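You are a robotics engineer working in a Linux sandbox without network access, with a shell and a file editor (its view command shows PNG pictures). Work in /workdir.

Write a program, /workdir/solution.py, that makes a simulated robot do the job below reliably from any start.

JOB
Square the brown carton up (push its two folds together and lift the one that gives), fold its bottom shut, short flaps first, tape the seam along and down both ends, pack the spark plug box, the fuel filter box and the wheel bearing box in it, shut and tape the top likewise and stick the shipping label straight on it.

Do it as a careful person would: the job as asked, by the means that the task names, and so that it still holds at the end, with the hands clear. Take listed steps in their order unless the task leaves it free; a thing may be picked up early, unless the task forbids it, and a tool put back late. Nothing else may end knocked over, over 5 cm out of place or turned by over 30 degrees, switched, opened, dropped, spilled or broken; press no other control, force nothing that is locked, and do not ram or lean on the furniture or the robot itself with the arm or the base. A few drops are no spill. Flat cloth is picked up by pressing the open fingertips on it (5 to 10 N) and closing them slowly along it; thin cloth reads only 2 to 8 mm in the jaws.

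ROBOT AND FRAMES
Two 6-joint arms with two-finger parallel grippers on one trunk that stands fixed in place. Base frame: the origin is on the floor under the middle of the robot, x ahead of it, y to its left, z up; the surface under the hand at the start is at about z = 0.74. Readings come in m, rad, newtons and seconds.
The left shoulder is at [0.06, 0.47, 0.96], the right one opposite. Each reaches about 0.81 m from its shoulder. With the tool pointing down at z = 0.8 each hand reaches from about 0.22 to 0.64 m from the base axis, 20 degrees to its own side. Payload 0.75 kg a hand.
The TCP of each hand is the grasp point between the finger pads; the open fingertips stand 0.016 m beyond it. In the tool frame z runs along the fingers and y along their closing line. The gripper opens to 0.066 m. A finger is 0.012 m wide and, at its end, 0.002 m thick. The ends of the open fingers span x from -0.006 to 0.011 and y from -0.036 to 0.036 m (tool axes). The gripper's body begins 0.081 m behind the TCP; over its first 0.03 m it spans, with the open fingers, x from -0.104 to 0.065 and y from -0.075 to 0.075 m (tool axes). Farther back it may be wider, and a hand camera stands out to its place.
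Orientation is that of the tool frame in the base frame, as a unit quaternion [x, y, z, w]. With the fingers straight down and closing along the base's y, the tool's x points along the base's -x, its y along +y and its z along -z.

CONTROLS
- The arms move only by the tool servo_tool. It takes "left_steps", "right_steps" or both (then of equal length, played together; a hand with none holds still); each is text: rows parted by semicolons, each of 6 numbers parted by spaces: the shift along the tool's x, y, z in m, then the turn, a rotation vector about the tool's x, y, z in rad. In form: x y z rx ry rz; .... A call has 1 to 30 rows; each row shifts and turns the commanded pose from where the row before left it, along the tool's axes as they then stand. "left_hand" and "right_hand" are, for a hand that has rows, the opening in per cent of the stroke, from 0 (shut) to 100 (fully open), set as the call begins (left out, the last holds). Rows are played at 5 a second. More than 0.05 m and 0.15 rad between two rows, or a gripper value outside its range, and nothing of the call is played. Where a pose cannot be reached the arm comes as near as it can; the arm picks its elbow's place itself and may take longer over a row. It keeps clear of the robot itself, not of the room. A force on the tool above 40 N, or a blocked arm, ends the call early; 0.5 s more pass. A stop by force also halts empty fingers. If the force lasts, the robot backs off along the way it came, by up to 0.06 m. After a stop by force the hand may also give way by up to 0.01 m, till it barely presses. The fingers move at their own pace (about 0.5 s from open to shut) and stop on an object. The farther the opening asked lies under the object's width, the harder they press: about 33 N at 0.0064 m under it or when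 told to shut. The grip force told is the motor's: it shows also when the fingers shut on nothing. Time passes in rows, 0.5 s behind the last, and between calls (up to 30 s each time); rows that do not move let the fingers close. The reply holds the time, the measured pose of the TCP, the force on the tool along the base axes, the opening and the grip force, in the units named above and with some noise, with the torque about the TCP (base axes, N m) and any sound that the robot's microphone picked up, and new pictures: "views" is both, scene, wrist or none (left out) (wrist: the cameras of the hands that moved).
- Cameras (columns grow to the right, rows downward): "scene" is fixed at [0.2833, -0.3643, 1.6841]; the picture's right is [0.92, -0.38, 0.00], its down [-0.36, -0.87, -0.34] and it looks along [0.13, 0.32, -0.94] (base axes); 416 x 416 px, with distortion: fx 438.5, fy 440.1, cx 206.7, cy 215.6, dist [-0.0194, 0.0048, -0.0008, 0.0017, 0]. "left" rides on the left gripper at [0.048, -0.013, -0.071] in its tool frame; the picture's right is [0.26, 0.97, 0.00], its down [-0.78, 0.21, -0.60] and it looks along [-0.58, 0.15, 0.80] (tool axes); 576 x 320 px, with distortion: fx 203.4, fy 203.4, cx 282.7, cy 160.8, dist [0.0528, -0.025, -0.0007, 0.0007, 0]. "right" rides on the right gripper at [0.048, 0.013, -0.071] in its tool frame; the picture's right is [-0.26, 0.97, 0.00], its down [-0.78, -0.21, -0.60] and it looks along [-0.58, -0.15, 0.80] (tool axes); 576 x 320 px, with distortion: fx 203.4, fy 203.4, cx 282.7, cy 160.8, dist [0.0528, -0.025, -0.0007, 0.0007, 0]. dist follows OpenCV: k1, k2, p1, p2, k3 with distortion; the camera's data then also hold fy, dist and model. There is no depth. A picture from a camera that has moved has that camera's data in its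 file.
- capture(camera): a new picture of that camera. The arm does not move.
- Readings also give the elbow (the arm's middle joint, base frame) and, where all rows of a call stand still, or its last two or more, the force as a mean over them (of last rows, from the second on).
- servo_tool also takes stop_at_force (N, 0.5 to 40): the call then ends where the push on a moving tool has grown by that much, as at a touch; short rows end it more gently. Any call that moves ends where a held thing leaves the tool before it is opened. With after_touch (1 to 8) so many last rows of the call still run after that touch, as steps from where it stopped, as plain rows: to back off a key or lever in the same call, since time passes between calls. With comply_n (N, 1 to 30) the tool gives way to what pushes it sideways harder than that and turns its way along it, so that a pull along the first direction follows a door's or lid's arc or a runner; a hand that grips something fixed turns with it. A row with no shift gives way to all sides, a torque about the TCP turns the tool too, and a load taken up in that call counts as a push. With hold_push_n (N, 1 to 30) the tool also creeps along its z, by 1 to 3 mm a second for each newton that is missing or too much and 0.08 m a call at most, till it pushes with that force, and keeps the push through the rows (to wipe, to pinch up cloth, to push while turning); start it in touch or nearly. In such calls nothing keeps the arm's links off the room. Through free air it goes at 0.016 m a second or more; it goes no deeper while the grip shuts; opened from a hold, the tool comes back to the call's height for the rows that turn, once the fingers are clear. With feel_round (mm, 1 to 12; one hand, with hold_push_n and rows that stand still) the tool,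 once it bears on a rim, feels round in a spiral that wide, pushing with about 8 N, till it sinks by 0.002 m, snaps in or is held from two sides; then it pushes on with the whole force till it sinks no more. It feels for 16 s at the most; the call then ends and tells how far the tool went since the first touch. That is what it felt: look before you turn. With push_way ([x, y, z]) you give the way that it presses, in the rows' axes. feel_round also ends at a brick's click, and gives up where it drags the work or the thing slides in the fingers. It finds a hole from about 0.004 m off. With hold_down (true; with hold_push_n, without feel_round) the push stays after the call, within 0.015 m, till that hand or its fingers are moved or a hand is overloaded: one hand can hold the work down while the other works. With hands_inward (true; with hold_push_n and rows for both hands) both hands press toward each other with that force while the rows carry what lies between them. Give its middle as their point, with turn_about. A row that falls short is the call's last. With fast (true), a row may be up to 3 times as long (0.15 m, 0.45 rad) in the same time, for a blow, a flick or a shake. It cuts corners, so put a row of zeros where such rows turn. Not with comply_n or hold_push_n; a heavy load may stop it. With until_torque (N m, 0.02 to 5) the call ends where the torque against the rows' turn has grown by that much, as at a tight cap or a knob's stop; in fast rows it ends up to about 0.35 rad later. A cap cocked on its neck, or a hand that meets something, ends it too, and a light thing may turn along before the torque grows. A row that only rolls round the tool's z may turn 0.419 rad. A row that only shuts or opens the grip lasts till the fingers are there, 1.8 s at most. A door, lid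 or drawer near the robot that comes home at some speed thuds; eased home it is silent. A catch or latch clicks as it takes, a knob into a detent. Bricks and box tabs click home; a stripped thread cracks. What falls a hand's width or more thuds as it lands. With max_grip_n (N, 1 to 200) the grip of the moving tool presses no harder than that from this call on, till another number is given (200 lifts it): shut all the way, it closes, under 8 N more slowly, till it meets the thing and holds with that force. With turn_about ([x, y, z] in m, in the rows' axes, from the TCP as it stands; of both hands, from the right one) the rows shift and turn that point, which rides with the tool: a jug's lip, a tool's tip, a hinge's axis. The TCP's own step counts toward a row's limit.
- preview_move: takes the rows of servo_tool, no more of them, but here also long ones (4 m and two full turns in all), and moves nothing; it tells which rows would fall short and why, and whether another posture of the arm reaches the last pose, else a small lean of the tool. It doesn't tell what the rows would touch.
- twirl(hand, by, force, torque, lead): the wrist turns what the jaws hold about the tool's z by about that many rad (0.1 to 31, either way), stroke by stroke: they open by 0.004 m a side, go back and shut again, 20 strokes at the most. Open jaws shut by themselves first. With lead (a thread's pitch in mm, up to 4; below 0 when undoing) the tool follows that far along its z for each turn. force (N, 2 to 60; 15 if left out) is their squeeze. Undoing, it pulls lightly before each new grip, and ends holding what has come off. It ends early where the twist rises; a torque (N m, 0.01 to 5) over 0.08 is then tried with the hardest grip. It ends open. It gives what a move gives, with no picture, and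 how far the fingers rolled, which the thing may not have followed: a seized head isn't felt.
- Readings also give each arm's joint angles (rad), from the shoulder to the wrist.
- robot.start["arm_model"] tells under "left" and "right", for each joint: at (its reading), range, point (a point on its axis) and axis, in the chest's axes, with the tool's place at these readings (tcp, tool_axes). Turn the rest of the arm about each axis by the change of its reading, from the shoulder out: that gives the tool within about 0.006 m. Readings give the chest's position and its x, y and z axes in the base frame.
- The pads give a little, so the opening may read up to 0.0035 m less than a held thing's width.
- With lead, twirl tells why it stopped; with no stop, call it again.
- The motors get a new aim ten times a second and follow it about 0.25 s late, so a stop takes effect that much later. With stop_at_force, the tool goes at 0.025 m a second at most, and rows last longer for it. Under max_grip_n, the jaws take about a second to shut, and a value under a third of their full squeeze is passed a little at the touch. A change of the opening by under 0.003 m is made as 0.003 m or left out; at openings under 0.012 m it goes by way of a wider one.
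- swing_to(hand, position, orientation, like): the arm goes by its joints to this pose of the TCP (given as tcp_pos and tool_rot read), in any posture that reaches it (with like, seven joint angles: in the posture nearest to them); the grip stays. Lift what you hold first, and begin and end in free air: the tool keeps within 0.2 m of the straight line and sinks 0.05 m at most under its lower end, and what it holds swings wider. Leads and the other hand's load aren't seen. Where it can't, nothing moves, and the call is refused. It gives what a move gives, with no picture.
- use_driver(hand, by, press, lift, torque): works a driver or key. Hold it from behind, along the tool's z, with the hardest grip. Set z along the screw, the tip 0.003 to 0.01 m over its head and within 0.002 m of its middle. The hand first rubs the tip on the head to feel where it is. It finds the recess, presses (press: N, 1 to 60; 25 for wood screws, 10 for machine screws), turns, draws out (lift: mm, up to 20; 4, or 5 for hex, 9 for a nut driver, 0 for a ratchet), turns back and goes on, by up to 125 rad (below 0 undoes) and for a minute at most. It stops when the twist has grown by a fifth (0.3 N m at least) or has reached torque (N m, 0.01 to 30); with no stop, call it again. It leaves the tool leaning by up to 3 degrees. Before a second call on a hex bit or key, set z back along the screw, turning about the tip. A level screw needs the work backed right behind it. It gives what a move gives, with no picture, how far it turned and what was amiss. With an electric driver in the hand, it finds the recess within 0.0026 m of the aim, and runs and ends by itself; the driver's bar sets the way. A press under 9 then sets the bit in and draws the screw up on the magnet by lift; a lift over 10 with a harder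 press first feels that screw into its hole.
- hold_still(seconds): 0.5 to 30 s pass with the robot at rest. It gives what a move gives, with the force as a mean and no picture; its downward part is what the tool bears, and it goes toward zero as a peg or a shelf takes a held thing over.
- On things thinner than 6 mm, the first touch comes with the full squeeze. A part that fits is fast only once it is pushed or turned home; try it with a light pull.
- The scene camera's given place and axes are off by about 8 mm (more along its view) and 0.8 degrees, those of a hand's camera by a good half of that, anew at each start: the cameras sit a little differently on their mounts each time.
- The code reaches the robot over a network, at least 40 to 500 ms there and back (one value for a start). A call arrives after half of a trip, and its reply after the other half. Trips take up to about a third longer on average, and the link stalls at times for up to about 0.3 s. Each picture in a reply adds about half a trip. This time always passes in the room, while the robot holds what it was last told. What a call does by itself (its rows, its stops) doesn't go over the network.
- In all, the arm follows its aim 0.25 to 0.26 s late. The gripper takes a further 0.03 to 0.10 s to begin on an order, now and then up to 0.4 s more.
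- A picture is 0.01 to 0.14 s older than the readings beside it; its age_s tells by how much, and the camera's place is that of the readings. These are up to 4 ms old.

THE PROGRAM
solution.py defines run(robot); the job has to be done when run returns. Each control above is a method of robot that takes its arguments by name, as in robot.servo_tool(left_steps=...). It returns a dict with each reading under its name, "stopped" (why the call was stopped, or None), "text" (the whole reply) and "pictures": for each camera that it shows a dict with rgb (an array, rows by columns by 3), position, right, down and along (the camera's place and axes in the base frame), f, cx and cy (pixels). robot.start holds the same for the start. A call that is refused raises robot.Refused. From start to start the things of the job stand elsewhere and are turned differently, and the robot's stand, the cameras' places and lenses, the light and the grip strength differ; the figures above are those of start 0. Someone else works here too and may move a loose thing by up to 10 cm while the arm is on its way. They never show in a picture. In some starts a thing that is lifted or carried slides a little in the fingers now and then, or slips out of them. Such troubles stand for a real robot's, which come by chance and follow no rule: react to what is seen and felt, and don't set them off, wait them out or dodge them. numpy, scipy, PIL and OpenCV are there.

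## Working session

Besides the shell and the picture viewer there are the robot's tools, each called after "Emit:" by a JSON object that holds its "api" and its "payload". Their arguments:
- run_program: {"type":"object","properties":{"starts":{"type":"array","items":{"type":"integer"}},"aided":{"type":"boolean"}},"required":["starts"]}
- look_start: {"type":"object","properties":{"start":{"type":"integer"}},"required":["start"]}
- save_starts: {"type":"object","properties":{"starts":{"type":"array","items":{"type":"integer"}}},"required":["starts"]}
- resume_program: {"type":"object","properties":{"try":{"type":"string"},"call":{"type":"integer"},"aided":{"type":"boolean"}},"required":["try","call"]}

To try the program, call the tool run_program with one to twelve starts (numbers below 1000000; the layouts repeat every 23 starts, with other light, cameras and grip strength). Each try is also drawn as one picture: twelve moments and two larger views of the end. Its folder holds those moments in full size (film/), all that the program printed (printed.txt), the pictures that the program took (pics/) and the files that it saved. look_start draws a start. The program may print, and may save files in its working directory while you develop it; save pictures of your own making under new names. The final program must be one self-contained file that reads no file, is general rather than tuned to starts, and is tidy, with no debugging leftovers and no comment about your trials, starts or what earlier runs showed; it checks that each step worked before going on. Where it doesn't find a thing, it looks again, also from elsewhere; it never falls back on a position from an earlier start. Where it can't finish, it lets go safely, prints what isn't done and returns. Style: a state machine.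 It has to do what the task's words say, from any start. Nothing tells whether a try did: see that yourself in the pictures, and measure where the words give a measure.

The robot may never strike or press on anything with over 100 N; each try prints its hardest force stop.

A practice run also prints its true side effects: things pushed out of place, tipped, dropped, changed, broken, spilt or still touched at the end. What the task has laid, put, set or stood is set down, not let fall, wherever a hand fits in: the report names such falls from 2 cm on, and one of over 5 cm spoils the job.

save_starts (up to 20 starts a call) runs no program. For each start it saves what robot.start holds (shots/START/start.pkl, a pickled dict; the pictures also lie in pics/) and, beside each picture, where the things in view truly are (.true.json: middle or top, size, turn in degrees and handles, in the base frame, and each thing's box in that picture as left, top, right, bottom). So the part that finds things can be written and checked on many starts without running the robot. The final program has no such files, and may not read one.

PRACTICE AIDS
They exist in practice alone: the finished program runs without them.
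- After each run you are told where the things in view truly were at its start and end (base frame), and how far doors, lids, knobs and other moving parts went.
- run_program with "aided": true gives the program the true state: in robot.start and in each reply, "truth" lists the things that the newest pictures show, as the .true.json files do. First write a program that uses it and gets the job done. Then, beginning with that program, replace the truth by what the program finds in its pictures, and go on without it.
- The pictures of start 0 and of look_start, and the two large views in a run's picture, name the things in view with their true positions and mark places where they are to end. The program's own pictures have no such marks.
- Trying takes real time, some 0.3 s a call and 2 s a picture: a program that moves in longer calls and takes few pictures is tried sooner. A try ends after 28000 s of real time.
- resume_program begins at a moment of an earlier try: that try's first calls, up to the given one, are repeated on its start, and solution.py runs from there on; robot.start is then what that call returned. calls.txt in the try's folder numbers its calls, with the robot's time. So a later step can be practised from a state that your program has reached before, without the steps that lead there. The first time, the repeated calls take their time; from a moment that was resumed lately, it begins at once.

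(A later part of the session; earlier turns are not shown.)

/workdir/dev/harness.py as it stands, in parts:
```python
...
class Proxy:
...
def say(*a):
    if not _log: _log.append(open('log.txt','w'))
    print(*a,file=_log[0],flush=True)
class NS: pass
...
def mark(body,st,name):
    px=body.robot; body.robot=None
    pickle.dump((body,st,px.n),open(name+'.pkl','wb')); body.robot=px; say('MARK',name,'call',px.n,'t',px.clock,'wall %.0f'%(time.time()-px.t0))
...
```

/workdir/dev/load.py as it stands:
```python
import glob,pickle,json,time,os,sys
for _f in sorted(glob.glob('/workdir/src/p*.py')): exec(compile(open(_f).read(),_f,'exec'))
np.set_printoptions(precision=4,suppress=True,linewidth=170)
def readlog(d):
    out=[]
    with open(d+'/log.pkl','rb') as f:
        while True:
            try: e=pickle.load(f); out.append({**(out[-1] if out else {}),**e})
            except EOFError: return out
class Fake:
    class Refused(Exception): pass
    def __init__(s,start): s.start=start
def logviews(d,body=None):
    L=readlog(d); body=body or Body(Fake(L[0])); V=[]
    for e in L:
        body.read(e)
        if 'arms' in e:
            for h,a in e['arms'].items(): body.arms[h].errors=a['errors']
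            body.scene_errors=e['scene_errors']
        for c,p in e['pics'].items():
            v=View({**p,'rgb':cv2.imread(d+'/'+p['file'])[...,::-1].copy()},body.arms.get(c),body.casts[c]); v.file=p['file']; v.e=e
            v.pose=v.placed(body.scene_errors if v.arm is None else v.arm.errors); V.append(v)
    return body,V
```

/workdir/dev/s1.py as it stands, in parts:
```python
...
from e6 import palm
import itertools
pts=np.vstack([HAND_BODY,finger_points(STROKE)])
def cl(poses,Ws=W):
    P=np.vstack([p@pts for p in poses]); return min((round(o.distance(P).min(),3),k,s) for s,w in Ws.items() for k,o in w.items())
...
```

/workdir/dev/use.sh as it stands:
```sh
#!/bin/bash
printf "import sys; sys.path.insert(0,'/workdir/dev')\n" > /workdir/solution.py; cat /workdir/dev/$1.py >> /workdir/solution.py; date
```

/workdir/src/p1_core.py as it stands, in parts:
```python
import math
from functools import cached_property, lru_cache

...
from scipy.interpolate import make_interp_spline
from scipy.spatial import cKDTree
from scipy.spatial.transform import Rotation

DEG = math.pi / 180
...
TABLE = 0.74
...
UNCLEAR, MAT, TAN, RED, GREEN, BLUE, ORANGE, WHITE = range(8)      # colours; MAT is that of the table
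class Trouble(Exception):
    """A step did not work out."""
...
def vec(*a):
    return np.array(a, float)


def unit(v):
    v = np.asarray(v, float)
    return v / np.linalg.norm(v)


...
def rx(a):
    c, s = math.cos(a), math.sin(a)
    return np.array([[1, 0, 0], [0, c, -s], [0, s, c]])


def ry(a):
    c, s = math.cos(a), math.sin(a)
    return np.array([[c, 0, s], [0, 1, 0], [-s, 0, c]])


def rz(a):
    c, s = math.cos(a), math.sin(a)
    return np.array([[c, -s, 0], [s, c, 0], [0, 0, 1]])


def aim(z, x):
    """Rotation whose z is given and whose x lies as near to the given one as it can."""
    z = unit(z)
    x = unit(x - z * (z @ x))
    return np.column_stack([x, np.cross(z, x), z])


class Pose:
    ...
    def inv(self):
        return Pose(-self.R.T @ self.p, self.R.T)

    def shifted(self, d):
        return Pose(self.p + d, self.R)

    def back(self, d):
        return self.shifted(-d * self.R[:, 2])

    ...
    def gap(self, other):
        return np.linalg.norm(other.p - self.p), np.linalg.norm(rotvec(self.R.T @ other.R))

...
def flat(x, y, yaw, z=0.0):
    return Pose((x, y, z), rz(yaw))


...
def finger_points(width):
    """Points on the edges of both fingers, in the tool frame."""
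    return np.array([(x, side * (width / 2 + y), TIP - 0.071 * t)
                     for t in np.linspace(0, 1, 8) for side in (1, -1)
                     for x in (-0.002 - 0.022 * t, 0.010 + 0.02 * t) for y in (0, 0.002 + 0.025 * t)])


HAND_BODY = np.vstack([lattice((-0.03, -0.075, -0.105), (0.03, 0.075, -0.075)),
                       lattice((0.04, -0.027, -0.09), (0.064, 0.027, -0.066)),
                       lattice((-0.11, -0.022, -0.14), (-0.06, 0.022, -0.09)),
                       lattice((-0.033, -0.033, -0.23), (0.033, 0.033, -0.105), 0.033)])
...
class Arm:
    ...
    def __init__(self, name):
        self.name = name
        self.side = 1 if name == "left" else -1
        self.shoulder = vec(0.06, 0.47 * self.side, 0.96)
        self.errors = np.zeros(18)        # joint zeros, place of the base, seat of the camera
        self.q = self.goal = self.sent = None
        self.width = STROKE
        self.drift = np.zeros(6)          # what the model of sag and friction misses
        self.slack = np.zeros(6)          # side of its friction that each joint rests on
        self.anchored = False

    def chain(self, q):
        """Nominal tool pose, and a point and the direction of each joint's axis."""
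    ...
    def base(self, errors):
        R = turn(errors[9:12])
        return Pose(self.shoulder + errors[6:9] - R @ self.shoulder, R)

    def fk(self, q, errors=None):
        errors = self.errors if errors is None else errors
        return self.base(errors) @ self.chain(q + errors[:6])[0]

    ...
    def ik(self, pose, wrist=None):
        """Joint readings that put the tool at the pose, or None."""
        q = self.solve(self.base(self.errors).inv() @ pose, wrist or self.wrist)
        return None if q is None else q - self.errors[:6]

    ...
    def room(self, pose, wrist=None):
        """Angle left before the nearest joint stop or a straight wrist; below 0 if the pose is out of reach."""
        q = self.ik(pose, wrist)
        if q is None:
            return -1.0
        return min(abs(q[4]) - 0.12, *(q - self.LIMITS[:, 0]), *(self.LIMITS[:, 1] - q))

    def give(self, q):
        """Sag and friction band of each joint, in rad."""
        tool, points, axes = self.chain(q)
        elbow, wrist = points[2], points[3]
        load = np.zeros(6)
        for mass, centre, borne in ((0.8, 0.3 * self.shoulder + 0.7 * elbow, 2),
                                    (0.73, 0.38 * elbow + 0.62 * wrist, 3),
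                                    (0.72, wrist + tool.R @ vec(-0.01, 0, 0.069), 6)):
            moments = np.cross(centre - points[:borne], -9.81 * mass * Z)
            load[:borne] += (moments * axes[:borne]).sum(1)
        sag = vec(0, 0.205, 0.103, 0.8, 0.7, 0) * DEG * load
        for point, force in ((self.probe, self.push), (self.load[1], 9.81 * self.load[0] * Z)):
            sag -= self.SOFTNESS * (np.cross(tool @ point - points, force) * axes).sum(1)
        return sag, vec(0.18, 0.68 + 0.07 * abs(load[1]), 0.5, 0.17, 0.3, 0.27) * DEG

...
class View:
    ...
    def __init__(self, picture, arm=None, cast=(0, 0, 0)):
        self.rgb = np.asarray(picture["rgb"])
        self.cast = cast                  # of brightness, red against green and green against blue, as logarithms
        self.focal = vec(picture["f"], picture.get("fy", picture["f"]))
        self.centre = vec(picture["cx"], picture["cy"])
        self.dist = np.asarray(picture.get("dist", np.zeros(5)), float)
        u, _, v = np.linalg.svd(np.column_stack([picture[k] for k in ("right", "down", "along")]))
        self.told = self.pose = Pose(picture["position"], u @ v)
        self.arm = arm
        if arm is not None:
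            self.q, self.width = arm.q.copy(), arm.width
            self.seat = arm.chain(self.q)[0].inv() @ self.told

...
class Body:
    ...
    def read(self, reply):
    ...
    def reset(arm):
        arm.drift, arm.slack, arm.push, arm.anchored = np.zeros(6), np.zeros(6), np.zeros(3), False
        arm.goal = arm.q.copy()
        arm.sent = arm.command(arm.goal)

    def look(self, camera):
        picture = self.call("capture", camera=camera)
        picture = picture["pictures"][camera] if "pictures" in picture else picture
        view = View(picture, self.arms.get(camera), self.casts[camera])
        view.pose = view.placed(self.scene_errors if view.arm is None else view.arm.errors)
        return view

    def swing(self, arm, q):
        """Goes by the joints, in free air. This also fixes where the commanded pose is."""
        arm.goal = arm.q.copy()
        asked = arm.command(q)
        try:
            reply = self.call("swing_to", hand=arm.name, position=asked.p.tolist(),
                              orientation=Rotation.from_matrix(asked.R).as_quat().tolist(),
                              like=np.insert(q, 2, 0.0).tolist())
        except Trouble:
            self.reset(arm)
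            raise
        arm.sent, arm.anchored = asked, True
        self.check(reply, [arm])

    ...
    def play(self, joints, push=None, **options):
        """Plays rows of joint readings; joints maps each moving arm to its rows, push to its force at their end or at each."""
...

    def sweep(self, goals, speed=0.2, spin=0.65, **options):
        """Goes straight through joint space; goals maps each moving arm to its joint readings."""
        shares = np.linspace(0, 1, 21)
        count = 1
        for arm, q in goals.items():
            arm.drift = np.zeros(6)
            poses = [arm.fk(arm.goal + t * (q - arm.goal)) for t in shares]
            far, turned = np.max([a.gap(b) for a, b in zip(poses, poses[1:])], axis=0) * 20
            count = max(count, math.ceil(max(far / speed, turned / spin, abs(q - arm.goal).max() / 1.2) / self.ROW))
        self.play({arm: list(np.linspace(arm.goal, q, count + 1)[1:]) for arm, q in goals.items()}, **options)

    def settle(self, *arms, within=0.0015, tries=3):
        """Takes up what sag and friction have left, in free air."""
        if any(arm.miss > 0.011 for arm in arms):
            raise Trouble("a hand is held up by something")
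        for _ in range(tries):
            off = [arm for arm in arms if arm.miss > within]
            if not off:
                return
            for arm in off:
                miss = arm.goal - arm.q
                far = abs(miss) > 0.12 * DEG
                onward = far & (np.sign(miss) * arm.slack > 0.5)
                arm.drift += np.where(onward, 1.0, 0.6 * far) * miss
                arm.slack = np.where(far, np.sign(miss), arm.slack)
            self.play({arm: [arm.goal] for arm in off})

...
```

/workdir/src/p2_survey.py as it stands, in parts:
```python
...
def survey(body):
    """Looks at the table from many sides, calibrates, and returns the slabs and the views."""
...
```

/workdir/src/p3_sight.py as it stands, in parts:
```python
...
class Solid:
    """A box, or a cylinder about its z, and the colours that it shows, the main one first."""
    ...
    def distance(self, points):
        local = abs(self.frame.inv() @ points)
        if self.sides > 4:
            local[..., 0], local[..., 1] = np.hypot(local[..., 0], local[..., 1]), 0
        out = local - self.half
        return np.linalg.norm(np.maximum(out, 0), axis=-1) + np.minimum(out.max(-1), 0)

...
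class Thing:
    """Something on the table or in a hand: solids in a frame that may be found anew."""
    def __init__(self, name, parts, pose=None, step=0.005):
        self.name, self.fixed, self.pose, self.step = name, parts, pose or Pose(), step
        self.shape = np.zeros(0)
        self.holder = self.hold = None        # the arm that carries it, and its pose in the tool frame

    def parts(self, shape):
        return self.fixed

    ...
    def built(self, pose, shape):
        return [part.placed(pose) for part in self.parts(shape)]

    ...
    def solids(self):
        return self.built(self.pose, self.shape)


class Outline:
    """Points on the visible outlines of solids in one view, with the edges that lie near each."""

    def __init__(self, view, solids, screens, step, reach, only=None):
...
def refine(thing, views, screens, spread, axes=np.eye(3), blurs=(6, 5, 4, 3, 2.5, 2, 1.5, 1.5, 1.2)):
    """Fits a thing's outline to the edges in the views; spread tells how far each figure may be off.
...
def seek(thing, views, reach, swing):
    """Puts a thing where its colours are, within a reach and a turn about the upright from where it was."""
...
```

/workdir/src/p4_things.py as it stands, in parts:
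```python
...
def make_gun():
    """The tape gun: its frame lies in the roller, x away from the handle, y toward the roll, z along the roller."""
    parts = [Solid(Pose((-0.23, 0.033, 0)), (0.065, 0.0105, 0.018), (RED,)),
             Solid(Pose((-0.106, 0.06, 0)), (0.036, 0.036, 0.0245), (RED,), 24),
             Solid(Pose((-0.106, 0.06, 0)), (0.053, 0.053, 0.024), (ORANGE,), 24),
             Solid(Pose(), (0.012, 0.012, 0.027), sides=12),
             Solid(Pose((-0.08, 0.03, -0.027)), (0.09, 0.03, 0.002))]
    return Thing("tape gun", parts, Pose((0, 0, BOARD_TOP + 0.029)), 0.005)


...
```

View /workdir/v/a.png

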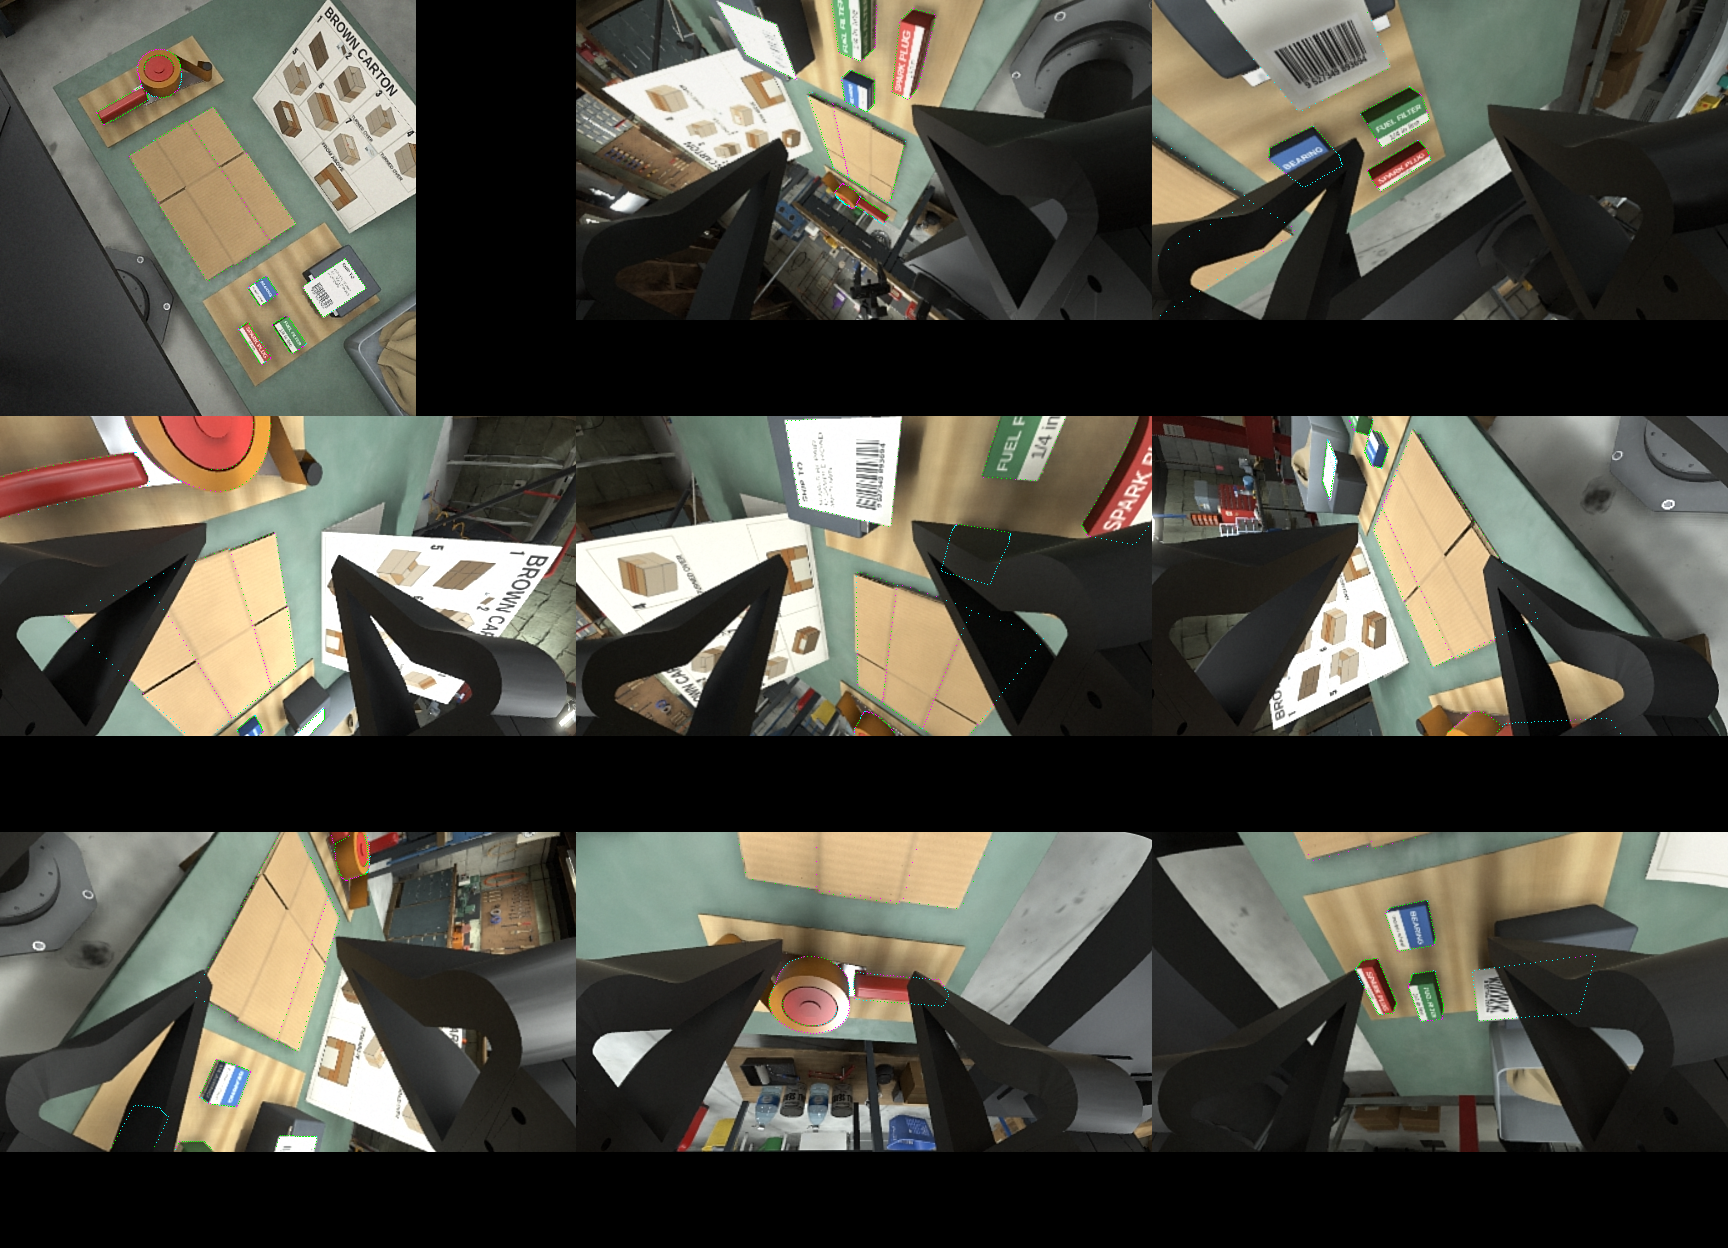

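```bash
cd /workdir && python3 - <<'E'
import sys; sys.path.insert(0,'/workdir/dev')
from load import *
for d in ('007_start20','076_start20','074_start20'):
    for e in readlog('runs/'+d):
        for t in e.get('truth') or []:
            if 'leaf' in t['name'] or 'tub' in t['name']: print(d,t); break
        else: continue
        break
# where the hands are in the survey postures
A=Arm('left')
for q in [REST,*SURVEY]:
    P=A.fk(q); pts=P@np.vstack([HAND_BODY,finger_points(STROKE)]); print(P.p.round(3),P.R[:,2].round(2),'low %.3f xmax %.3f'%(pts[:,2].min(),pts[:,0].max()))
E
sed -n 1,60p dev/design.py | head -30; tail -5 runs/076_start20/printed.txt; sed -n 1,3p runs/076_start20/calls.txt; tail -3 runs/076_start20/calls.txt
```

```text
007_start20 {'name': 'washing tub', 'centre': [0.67, -0.565, 0.79], 'size': [0.3, 0.27, 0.1], 'yaw': 180.0, 'tilt': 0, 'foot_top_z': [0.74, 0.84]}
076_start20 {'name': 'washing tub', 'centre': [0.67, -0.565, 0.79], 'size': [0.3, 0.27, 0.1], 'yaw': 180.0, 'tilt': 0, 'foot_top_z': [0.74, 0.84]}
074_start20 {'name': 'carton leaflet', 'centre': [0.785, -0.03, 0.873], 'size': [0.42, 0.193, 0.265], 'yaw': -90.0, 'tilt': 0, 'foot_top_z': [0.74, 1.005]}
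[0.275 0.525 1.055] [ 0.14  0.03 -0.99] low 1.037 xmax 0.372
[0.304 0.405 0.941] [ 0.56 -0.39 -0.73] low 0.905 xmax 0.342
[0.499 0.325 0.923] [-0.14  0.46 -0.87] low 0.892 xmax 0.576
[0.348 0.195 0.922] [ 0.13 -0.03 -0.99] low 0.904 xmax 0.408
[0.29  0.203 1.063] [ 0.98  0.02 -0.17] low 0.969 xmax 0.308
[0.476 0.295 0.925] [ 0.56  0.02 -0.83] low 0.893 xmax 0.515
[0.28  0.172 0.933] [ 0.27 -0.79 -0.55] low 0.895 xmax 0.363
[0.316 0.221 0.972] [-0.55 -0.1  -0.83] low 0.944 xmax 0.480
[0.277 0.14  0.963] [ 0.22 -0.44 -0.87] low 0.931 xmax 0.365
[0.433 0.23  1.001] [ 0.02 -0.86 -0.5 ] low 0.962 xmax 0.508
[0.478 0.21  0.936] [-0.08  0.   -1.  ] low 0.917 xmax 0.564
from load import *
body,V=logviews('../runs/005_start21'); S=make_slabs()
for s,p in zip(S,[(.455,.02,0),(.48,.34,0),(.47,-.3,0)]): s.place=vec(*p)
arm=body.left; VL=[v for v in V if v.arm is arm]; free=np.percentile([v.rgb.mean(2) for v in VL],85,axis=0)>75
free=cv2.erode(free.astype(np.uint8),np.ones((9,9)))>0; cv2.imwrite('../v/free.png',free*255)
v=VL[0]; rng=np.random.default_rng(0); C=[]
places=[s.place for s in S]
def info(q):
    v.q=q; v.pose=v.placed(np.zeros(18)); a,b,o=outlines(S,places,v.pose.p); P=[];W=[]
    for i in range(16):
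        n=int(np.linalg.norm(v.project(a[i])-v.project(b[i])).clip(0,900)/3)+2; t=np.linspace(0,1,n)[:,None]; P.append(a[i]+t*(b[i]-a[i])); W+=[i]*n
    P=np.vstack(P); W=np.array(W); uv=np.round(v.project(P)).astype(int); ok=(uv[:,0]>4)&(uv[:,0]<571)&(uv[:,1]>4)&(uv[:,1]<315); ok[ok]=free[uv[ok,1],uv[ok,0]]
    ok&=~((P[:,1]>0.3)&(P[:,0]>0.5))&(np.linalg.norm(P-v.pose.p,axis=1)<0.6)
    if ok.sum()<150: return None
    rays=(P[ok]-v.pose.p)@v.pose.R; rays/=np.linalg.norm(rays,axis=1)[:,None]
    def f(x):
        p=v.placed(x[:18]); a,b,_=outlines(S,[places[0],places[1]+x[18:],places[2]],v.pose.p)
        return ((rays@p.R.T)*side_planes(a,b,p.p)[W[ok]]).sum(1)*203
    J=np.column_stack([f(np.eye(21)[i]*1e-5) for i in range(21)])/1e-5
    return J.T@J*0.15*min(1,250/ok.sum())
while len(C)<700:
    p=vec(rng.uniform(.26,.5),rng.uniform(0.12,.42),rng.uniform(.92,1.08)); az=math.atan2(p[1]-.47,p[0]-.06)
    R=rz(az+rng.uniform(-1,1))@ry(-rng.uniform(-0.6,1.5))@DOWN@rz(rng.uniform(-2.9,2.9)); T=Pose(p,R); q=arm.ik(T)
    if arm.room(T)<0.25 or q[2]<0.7 or abs(q[3])>2: continue
    pts=T@np.array([[x,y,z] for x in(-.125,.07) for y in(-.075,.075) for z in(-.08,-.16)]+[[0,0,.016]])
    if pts[:,1].min()<0.08 or pts[:,2].min()<0.9 or pts[:,0].max()>0.6 or pts[:,0].min()<0.1: continue
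    H=info(q)
    if H is not None: C.append((q,H,T))
Js=[]
while len(Js)<60:
1 2.2 s swing_to
2 4.0 s swing_to
3 4.2 s capture
564 940.4 s servo_tool
565 941.6 s hold_still
566 941.9 s capture
```

```bash
cd /workdir && python3 - <<'E'
s=open('src/p1_core.py').read()
s=s.replace('''        self.anchored = False

''','''        self.seat = None                  # pose of the hand's camera in the tool frame
        self.held = None                  # the thing in the fingers

''')
s=s.replace("arm.drift, arm.slack, arm.push, arm.anchored = np.zeros(6), np.zeros(6), np.zeros(3), False","arm.drift, arm.slack, arm.push = np.zeros(6), np.zeros(6), np.zeros(3)")
s=s.replace("arm.sent, arm.anchored = asked, True","arm.sent = asked")
s=s.replace("            self.seat = arm.chain(self.q)[0].inv() @ self.told","            self.seat = arm.seat = arm.chain(self.q)[0].inv() @ self.told")
s=s.replace("from scipy.spatial import cKDTree\n","from scipy.spatial.distance import cdist\n")
s=s.replace("import math\n","import itertools\nimport math\n",1)
a=s.index("    def sweep(self"); b=s.index("    def settle(")
s=s[:a]+'''    def sweep(self, routes, **options):
        """Goes straight through joint space; routes maps each moving arm to the postures it passes."""
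        for arm in routes:
            arm.drift = np.zeros(6)
        self.play(self.paced(routes), **options)

    def paced(self, routes):
        """As many rows of joint readings for each arm, from where it is through the postures of its route."""
        timed = {}
        for arm, route in routes.items():
            stops = [arm.goal, *np.reshape(route, (-1, 6))]
            fine = np.vstack([arm.goal] + [np.linspace(a, b, 13)[1:] for a, b in zip(stops, stops[1:])])
            poses = [arm.fk(q) for q in fine]
            gaps = np.column_stack([[a.gap(b) for a, b in zip(poses, poses[1:])], abs(np.diff(fine, axis=0)).max(1)])
            paces = (0.14, 0.5, 0.9) if arm.held else (0.22, 0.68, 1.2)
            timed[arm] = np.r_[0, np.cumsum((gaps / paces).max(1) + 1e-6)], fine
        count = math.ceil(max(times[-1] for times, _ in timed.values()) / self.ROW)
        return {arm: make_interp_spline(times, fine, 1)(np.linspace(0, times[-1], count + 1)[1:])
                for arm, (times, fine) in timed.items()}

'''+s[b:]
s=s.replace("    def give(self, q):","""    def bulk(self, q, width=None):
        \"\"\"Points on the hand and its load, then on the axis of the forearm, with the radius at each.\"\"\"
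        tool, joints, _ = self.chain(q + self.errors[:6])
        hand = np.vstack([HAND_BODY, finger_points(self.width if width is None else width)]
                         + ([self.held.hold @ self.held.cloud] if self.held else []))
        points = self.base(self.errors) @ np.vstack([tool @ hand, np.linspace(joints[2], joints[3], 10)])
        return points, np.r_[np.zeros(len(hand)), np.full(10, 0.035)]

    def give(self, q):""")
open('src/p1_core.py','w').write(s)
s=open('src/p3_sight.py').read()
s=s.replace("        self.holder = self.hold = None        # the arm that carries it, and its pose in the tool frame\n","        self.hold = None                      # its pose in the frame of the tool that carries it\n")
s=s.replace('''        return self.built(self.pose, self.shape)
''','''        return self.built(self.pose, self.shape)

    @cached_property
    def cloud(self):
        return np.vstack([part.points(0.025) for part in self.parts(self.shape)])
''')
open('src/p3_sight.py','w').write(s)
s=open('src/p4_things.py').read()
s=s.replace("(0.053, 0.053, 0.024), (ORANGE,), 24)","(0.053, 0.053, 0.024), (ORANGE, RED), 24)")
s+='''

def make_leaflet():
    sheet = Pose(0.1325 * Z, ry(27 * DEG))
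    return Thing("leaflet", [Solid(sheet, (0.001, 0.21, 0.1485), (WHITE, TAN))], Pose((0, 0, TABLE)), 0.015)


def block(name, place, size):
    """A plain box that stands at the place and only has to be kept clear of."""
    return Thing(name, [Solid(Pose(size[2] / 2 * Z), vec(*size) / 2)], place)
'''
open('src/p4_things.py','w').write(s)
E
cat > src/p5_cell.py <<'E'


# ---------------------------------------------------------------- free moves and looks

ON_TABLE = (0.02, 0.02, 0, 0, 0, 0.1)         # how far a thing on the table may be off along and about each axis


class Cell(Body):
    """The robot with a model of what stands round it. It plans free moves and keeps track of things."""

    MARGIN = 0.02

    def __init__(self, robot):
        super().__init__(robot)
        self.both = (self.left, self.right)
        self.table = block("table", flat(0.7, 0, 0, TABLE - 0.1), (0.9, 1.6, 0.1))
        self.things = [self.table, block("stand", flat(0, 0, 0, TABLE), (0.34, 1.4, 0.095))]
        self.things += [block("shoulder", Pose(arm.shoulder - (0.03, 0, 0.13)), (0.17, 0.17, 0.2)) for arm in self.both]

    def obstacles(self, *spared):
        return [solid for thing in self.things if thing not in spared and not thing.hold for solid in thing.solids]

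    @staticmethod
    def clearance(arm, postures, solids, width=None):
        """Distance between the arm and the nearest solid, in each posture."""
        bulks = [arm.bulk(q, width) for q in postures]
        points, radii = np.array([bulk[0] for bulk in bulks]), bulks[0][1]
        least = np.full(len(points), 0.1)
        for solid in solids:
            near = (solid.distance(points[:, ::7]) - radii[::7]).min(1) < least + 0.06
            if near.any():
                least[near] = np.minimum(least[near], (solid.distance(points[near]) - radii).min(1))
        return least

    def apart(self, postures):
        """Distance between the two arms in each row; postures maps the arms that move to as many rows."""
        count = len(next(iter(postures.values())))
        gaps = []
        for pair in zip(*(postures.get(arm, [arm.goal] * count) for arm in self.both)):
            (a, ra), (b, rb) = (arm.bulk(q) for arm, q in zip(self.both, pair))
            gaps.append((cdist(a, b) - ra[:, None] - rb).min() if a[:, 1].min() - b[:, 1].max() < 0.1 else 0.1)
        return np.array(gaps)

    def route(self, arm, goal, alone):
        """Postures that lead the arm to the goal through free air, or None. Alone, it also avoids the other arm."""
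        solids = self.obstacles()

        def free(postures):
            gaps = self.clearance(arm, postures, solids)
            return np.minimum(gaps, self.apart({arm: postures}) - 0.015) if alone else gaps

        def ways_out(q):
            pose, wrist = arm.fk(q), 1 if q[4] > 0 else -1
            home = unit((arm.shoulder - pose.p) * (1, 1, 0))
            poses = [pose.back(0.07)] + [pose.shifted(up * Z + out * home) for up, out in
                                         ((0.07, 0), (0.05, 0.07), (0.13, 0.03), (0.12, 0.12), (0.2, 0.08))]
            return [[]] + [[arm.ik(p, wrist)] for p in poses if arm.room(p, wrist) > 0.03]

        needed = min(self.MARGIN, *(free([arm.goal, goal]) - 0.002))
        checked = {}

        def passable(a, b):
            key = a.tobytes() + b.tobytes()
            if key not in checked:
                count = 2 + int(max(abs(b - a).max() / 0.15, abs(b - a)[:3].max() / 0.04))
                checked[key] = free(np.linspace(a, b, count)).min() >= needed
            return checked[key]

        middles = ([], [REST], [np.r_[REST[:3], goal[3:]]], [np.r_[REST[:3], arm.goal[3:]], np.r_[REST[:3], goal[3:]]])
        routes = [[arm.goal, *a, *m, *b, goal] for a in ways_out(arm.goal) for m in middles for b in ways_out(goal)]
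        routes.sort(key=lambda stops: (abs(np.diff(stops, axis=0)) * (3, 3, 3, 1, 1, 1)).max(1).sum() + 0.1 * len(stops))
        return next((stops[1:] for stops in routes if all(map(passable, stops, stops[1:]))), None)

    def travel(self, goals, **options):
        """Brings arms to postures through free air, together where they keep clear of each other."""
        routes = {arm: self.route(arm, q, len(goals) == 1) for arm, q in goals.items()}
        if None in routes.values():
            raise Trouble("no free way was found for an arm")
        if len(goals) > 1:
            gaps = self.apart(self.paced(routes))
            if gaps.min() < min(0.035, gaps[0] - 0.003, gaps[-1] - 0.003):
                self.travel({self.left: REST})
                for arm in (self.right, self.left):
                    self.travel({arm: goals[arm]}, **{k: v for k, v in options.items() if k.startswith(arm.name)})
                return
        self.sweep(routes, **options)
        for arm, q in goals.items():
            if abs(arm.q - q).max() > 0.2:
                self.swing(arm, q)

    def anchor(self, *arms):
        for arm in arms:
            arm.drift = np.zeros(6)
            self.swing(arm, arm.goal)

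    def vantage(self, arm, eye, target):
        """The nearest free posture that puts the hand's camera at the eye and the target above its fingers, or None."""
        postures = []
        for roll, wrist in itertools.product(np.arange(0, 360, 20) * DEG, (1, -1)):
            pose = Pose(eye, aim(target - eye, vec(1, 0.01, 0.02)) @ rz(roll) @ rx(-0.25)) @ arm.seat.inv()
            if arm.room(pose, wrist) > 0.15:
                postures.append(arm.ik(pose, wrist))
        postures.sort(key=lambda q: abs(q - arm.goal).max())
        solids = self.obstacles()
        return next((q for q in postures if self.clearance(arm, [q], solids)[0] > 0.035), None)

    def views(self, *arms):
        """Pictures from the scene camera and from these hands, once they have come to rest."""
        return [self.look(camera) for camera in ["scene"] + [arm.name for arm in arms]]

    def look_at(self, target, offsets):
        """Pictures of a place; offsets maps each arm that is to look to where its camera stands from that place."""
        goals = {arm: self.vantage(arm, target + offset, target) for arm, offset in offsets.items()}
        goals = {arm: q for arm, q in goals.items() if q is not None}
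        if goals:
            self.travel(goals)
        return self.views(*goals)

    def fit(self, thing, views, spread=ON_TABLE, axes=np.eye(3)):
        """Fits a thing to the views and tells whether they show it there."""
        share, count = refine(thing, views, self.obstacles(thing, self.table), spread, axes)
        return count >= 25 and share > 0.45

    def spot(self, thing, views, reach, swing, spread=ON_TABLE):
        """Like fit, but searches round the place too. What isn't found stays where it was thought to be."""
        pose, shape = thing.pose, thing.shape
        for wide in (False, True):
            if wide:
                seek(thing, views, reach, swing)
            if self.fit(thing, views, spread):
                return True
            thing.pose, thing.shape = pose, shape
        return False
E
cat > dev/e40.py <<'E'
from harness import *
@guarded
def run(robot):
    px=Proxy(robot); b=Cell(px); px.body=b; st=NS()
    slabs,V,sh=survey(b); st.slabs=slabs; say([s.place for s in slabs],sh.sum(0),b.casts); mark(b,st,'cal')
E
dev/use.sh e40
```

```text
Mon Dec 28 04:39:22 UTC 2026
```

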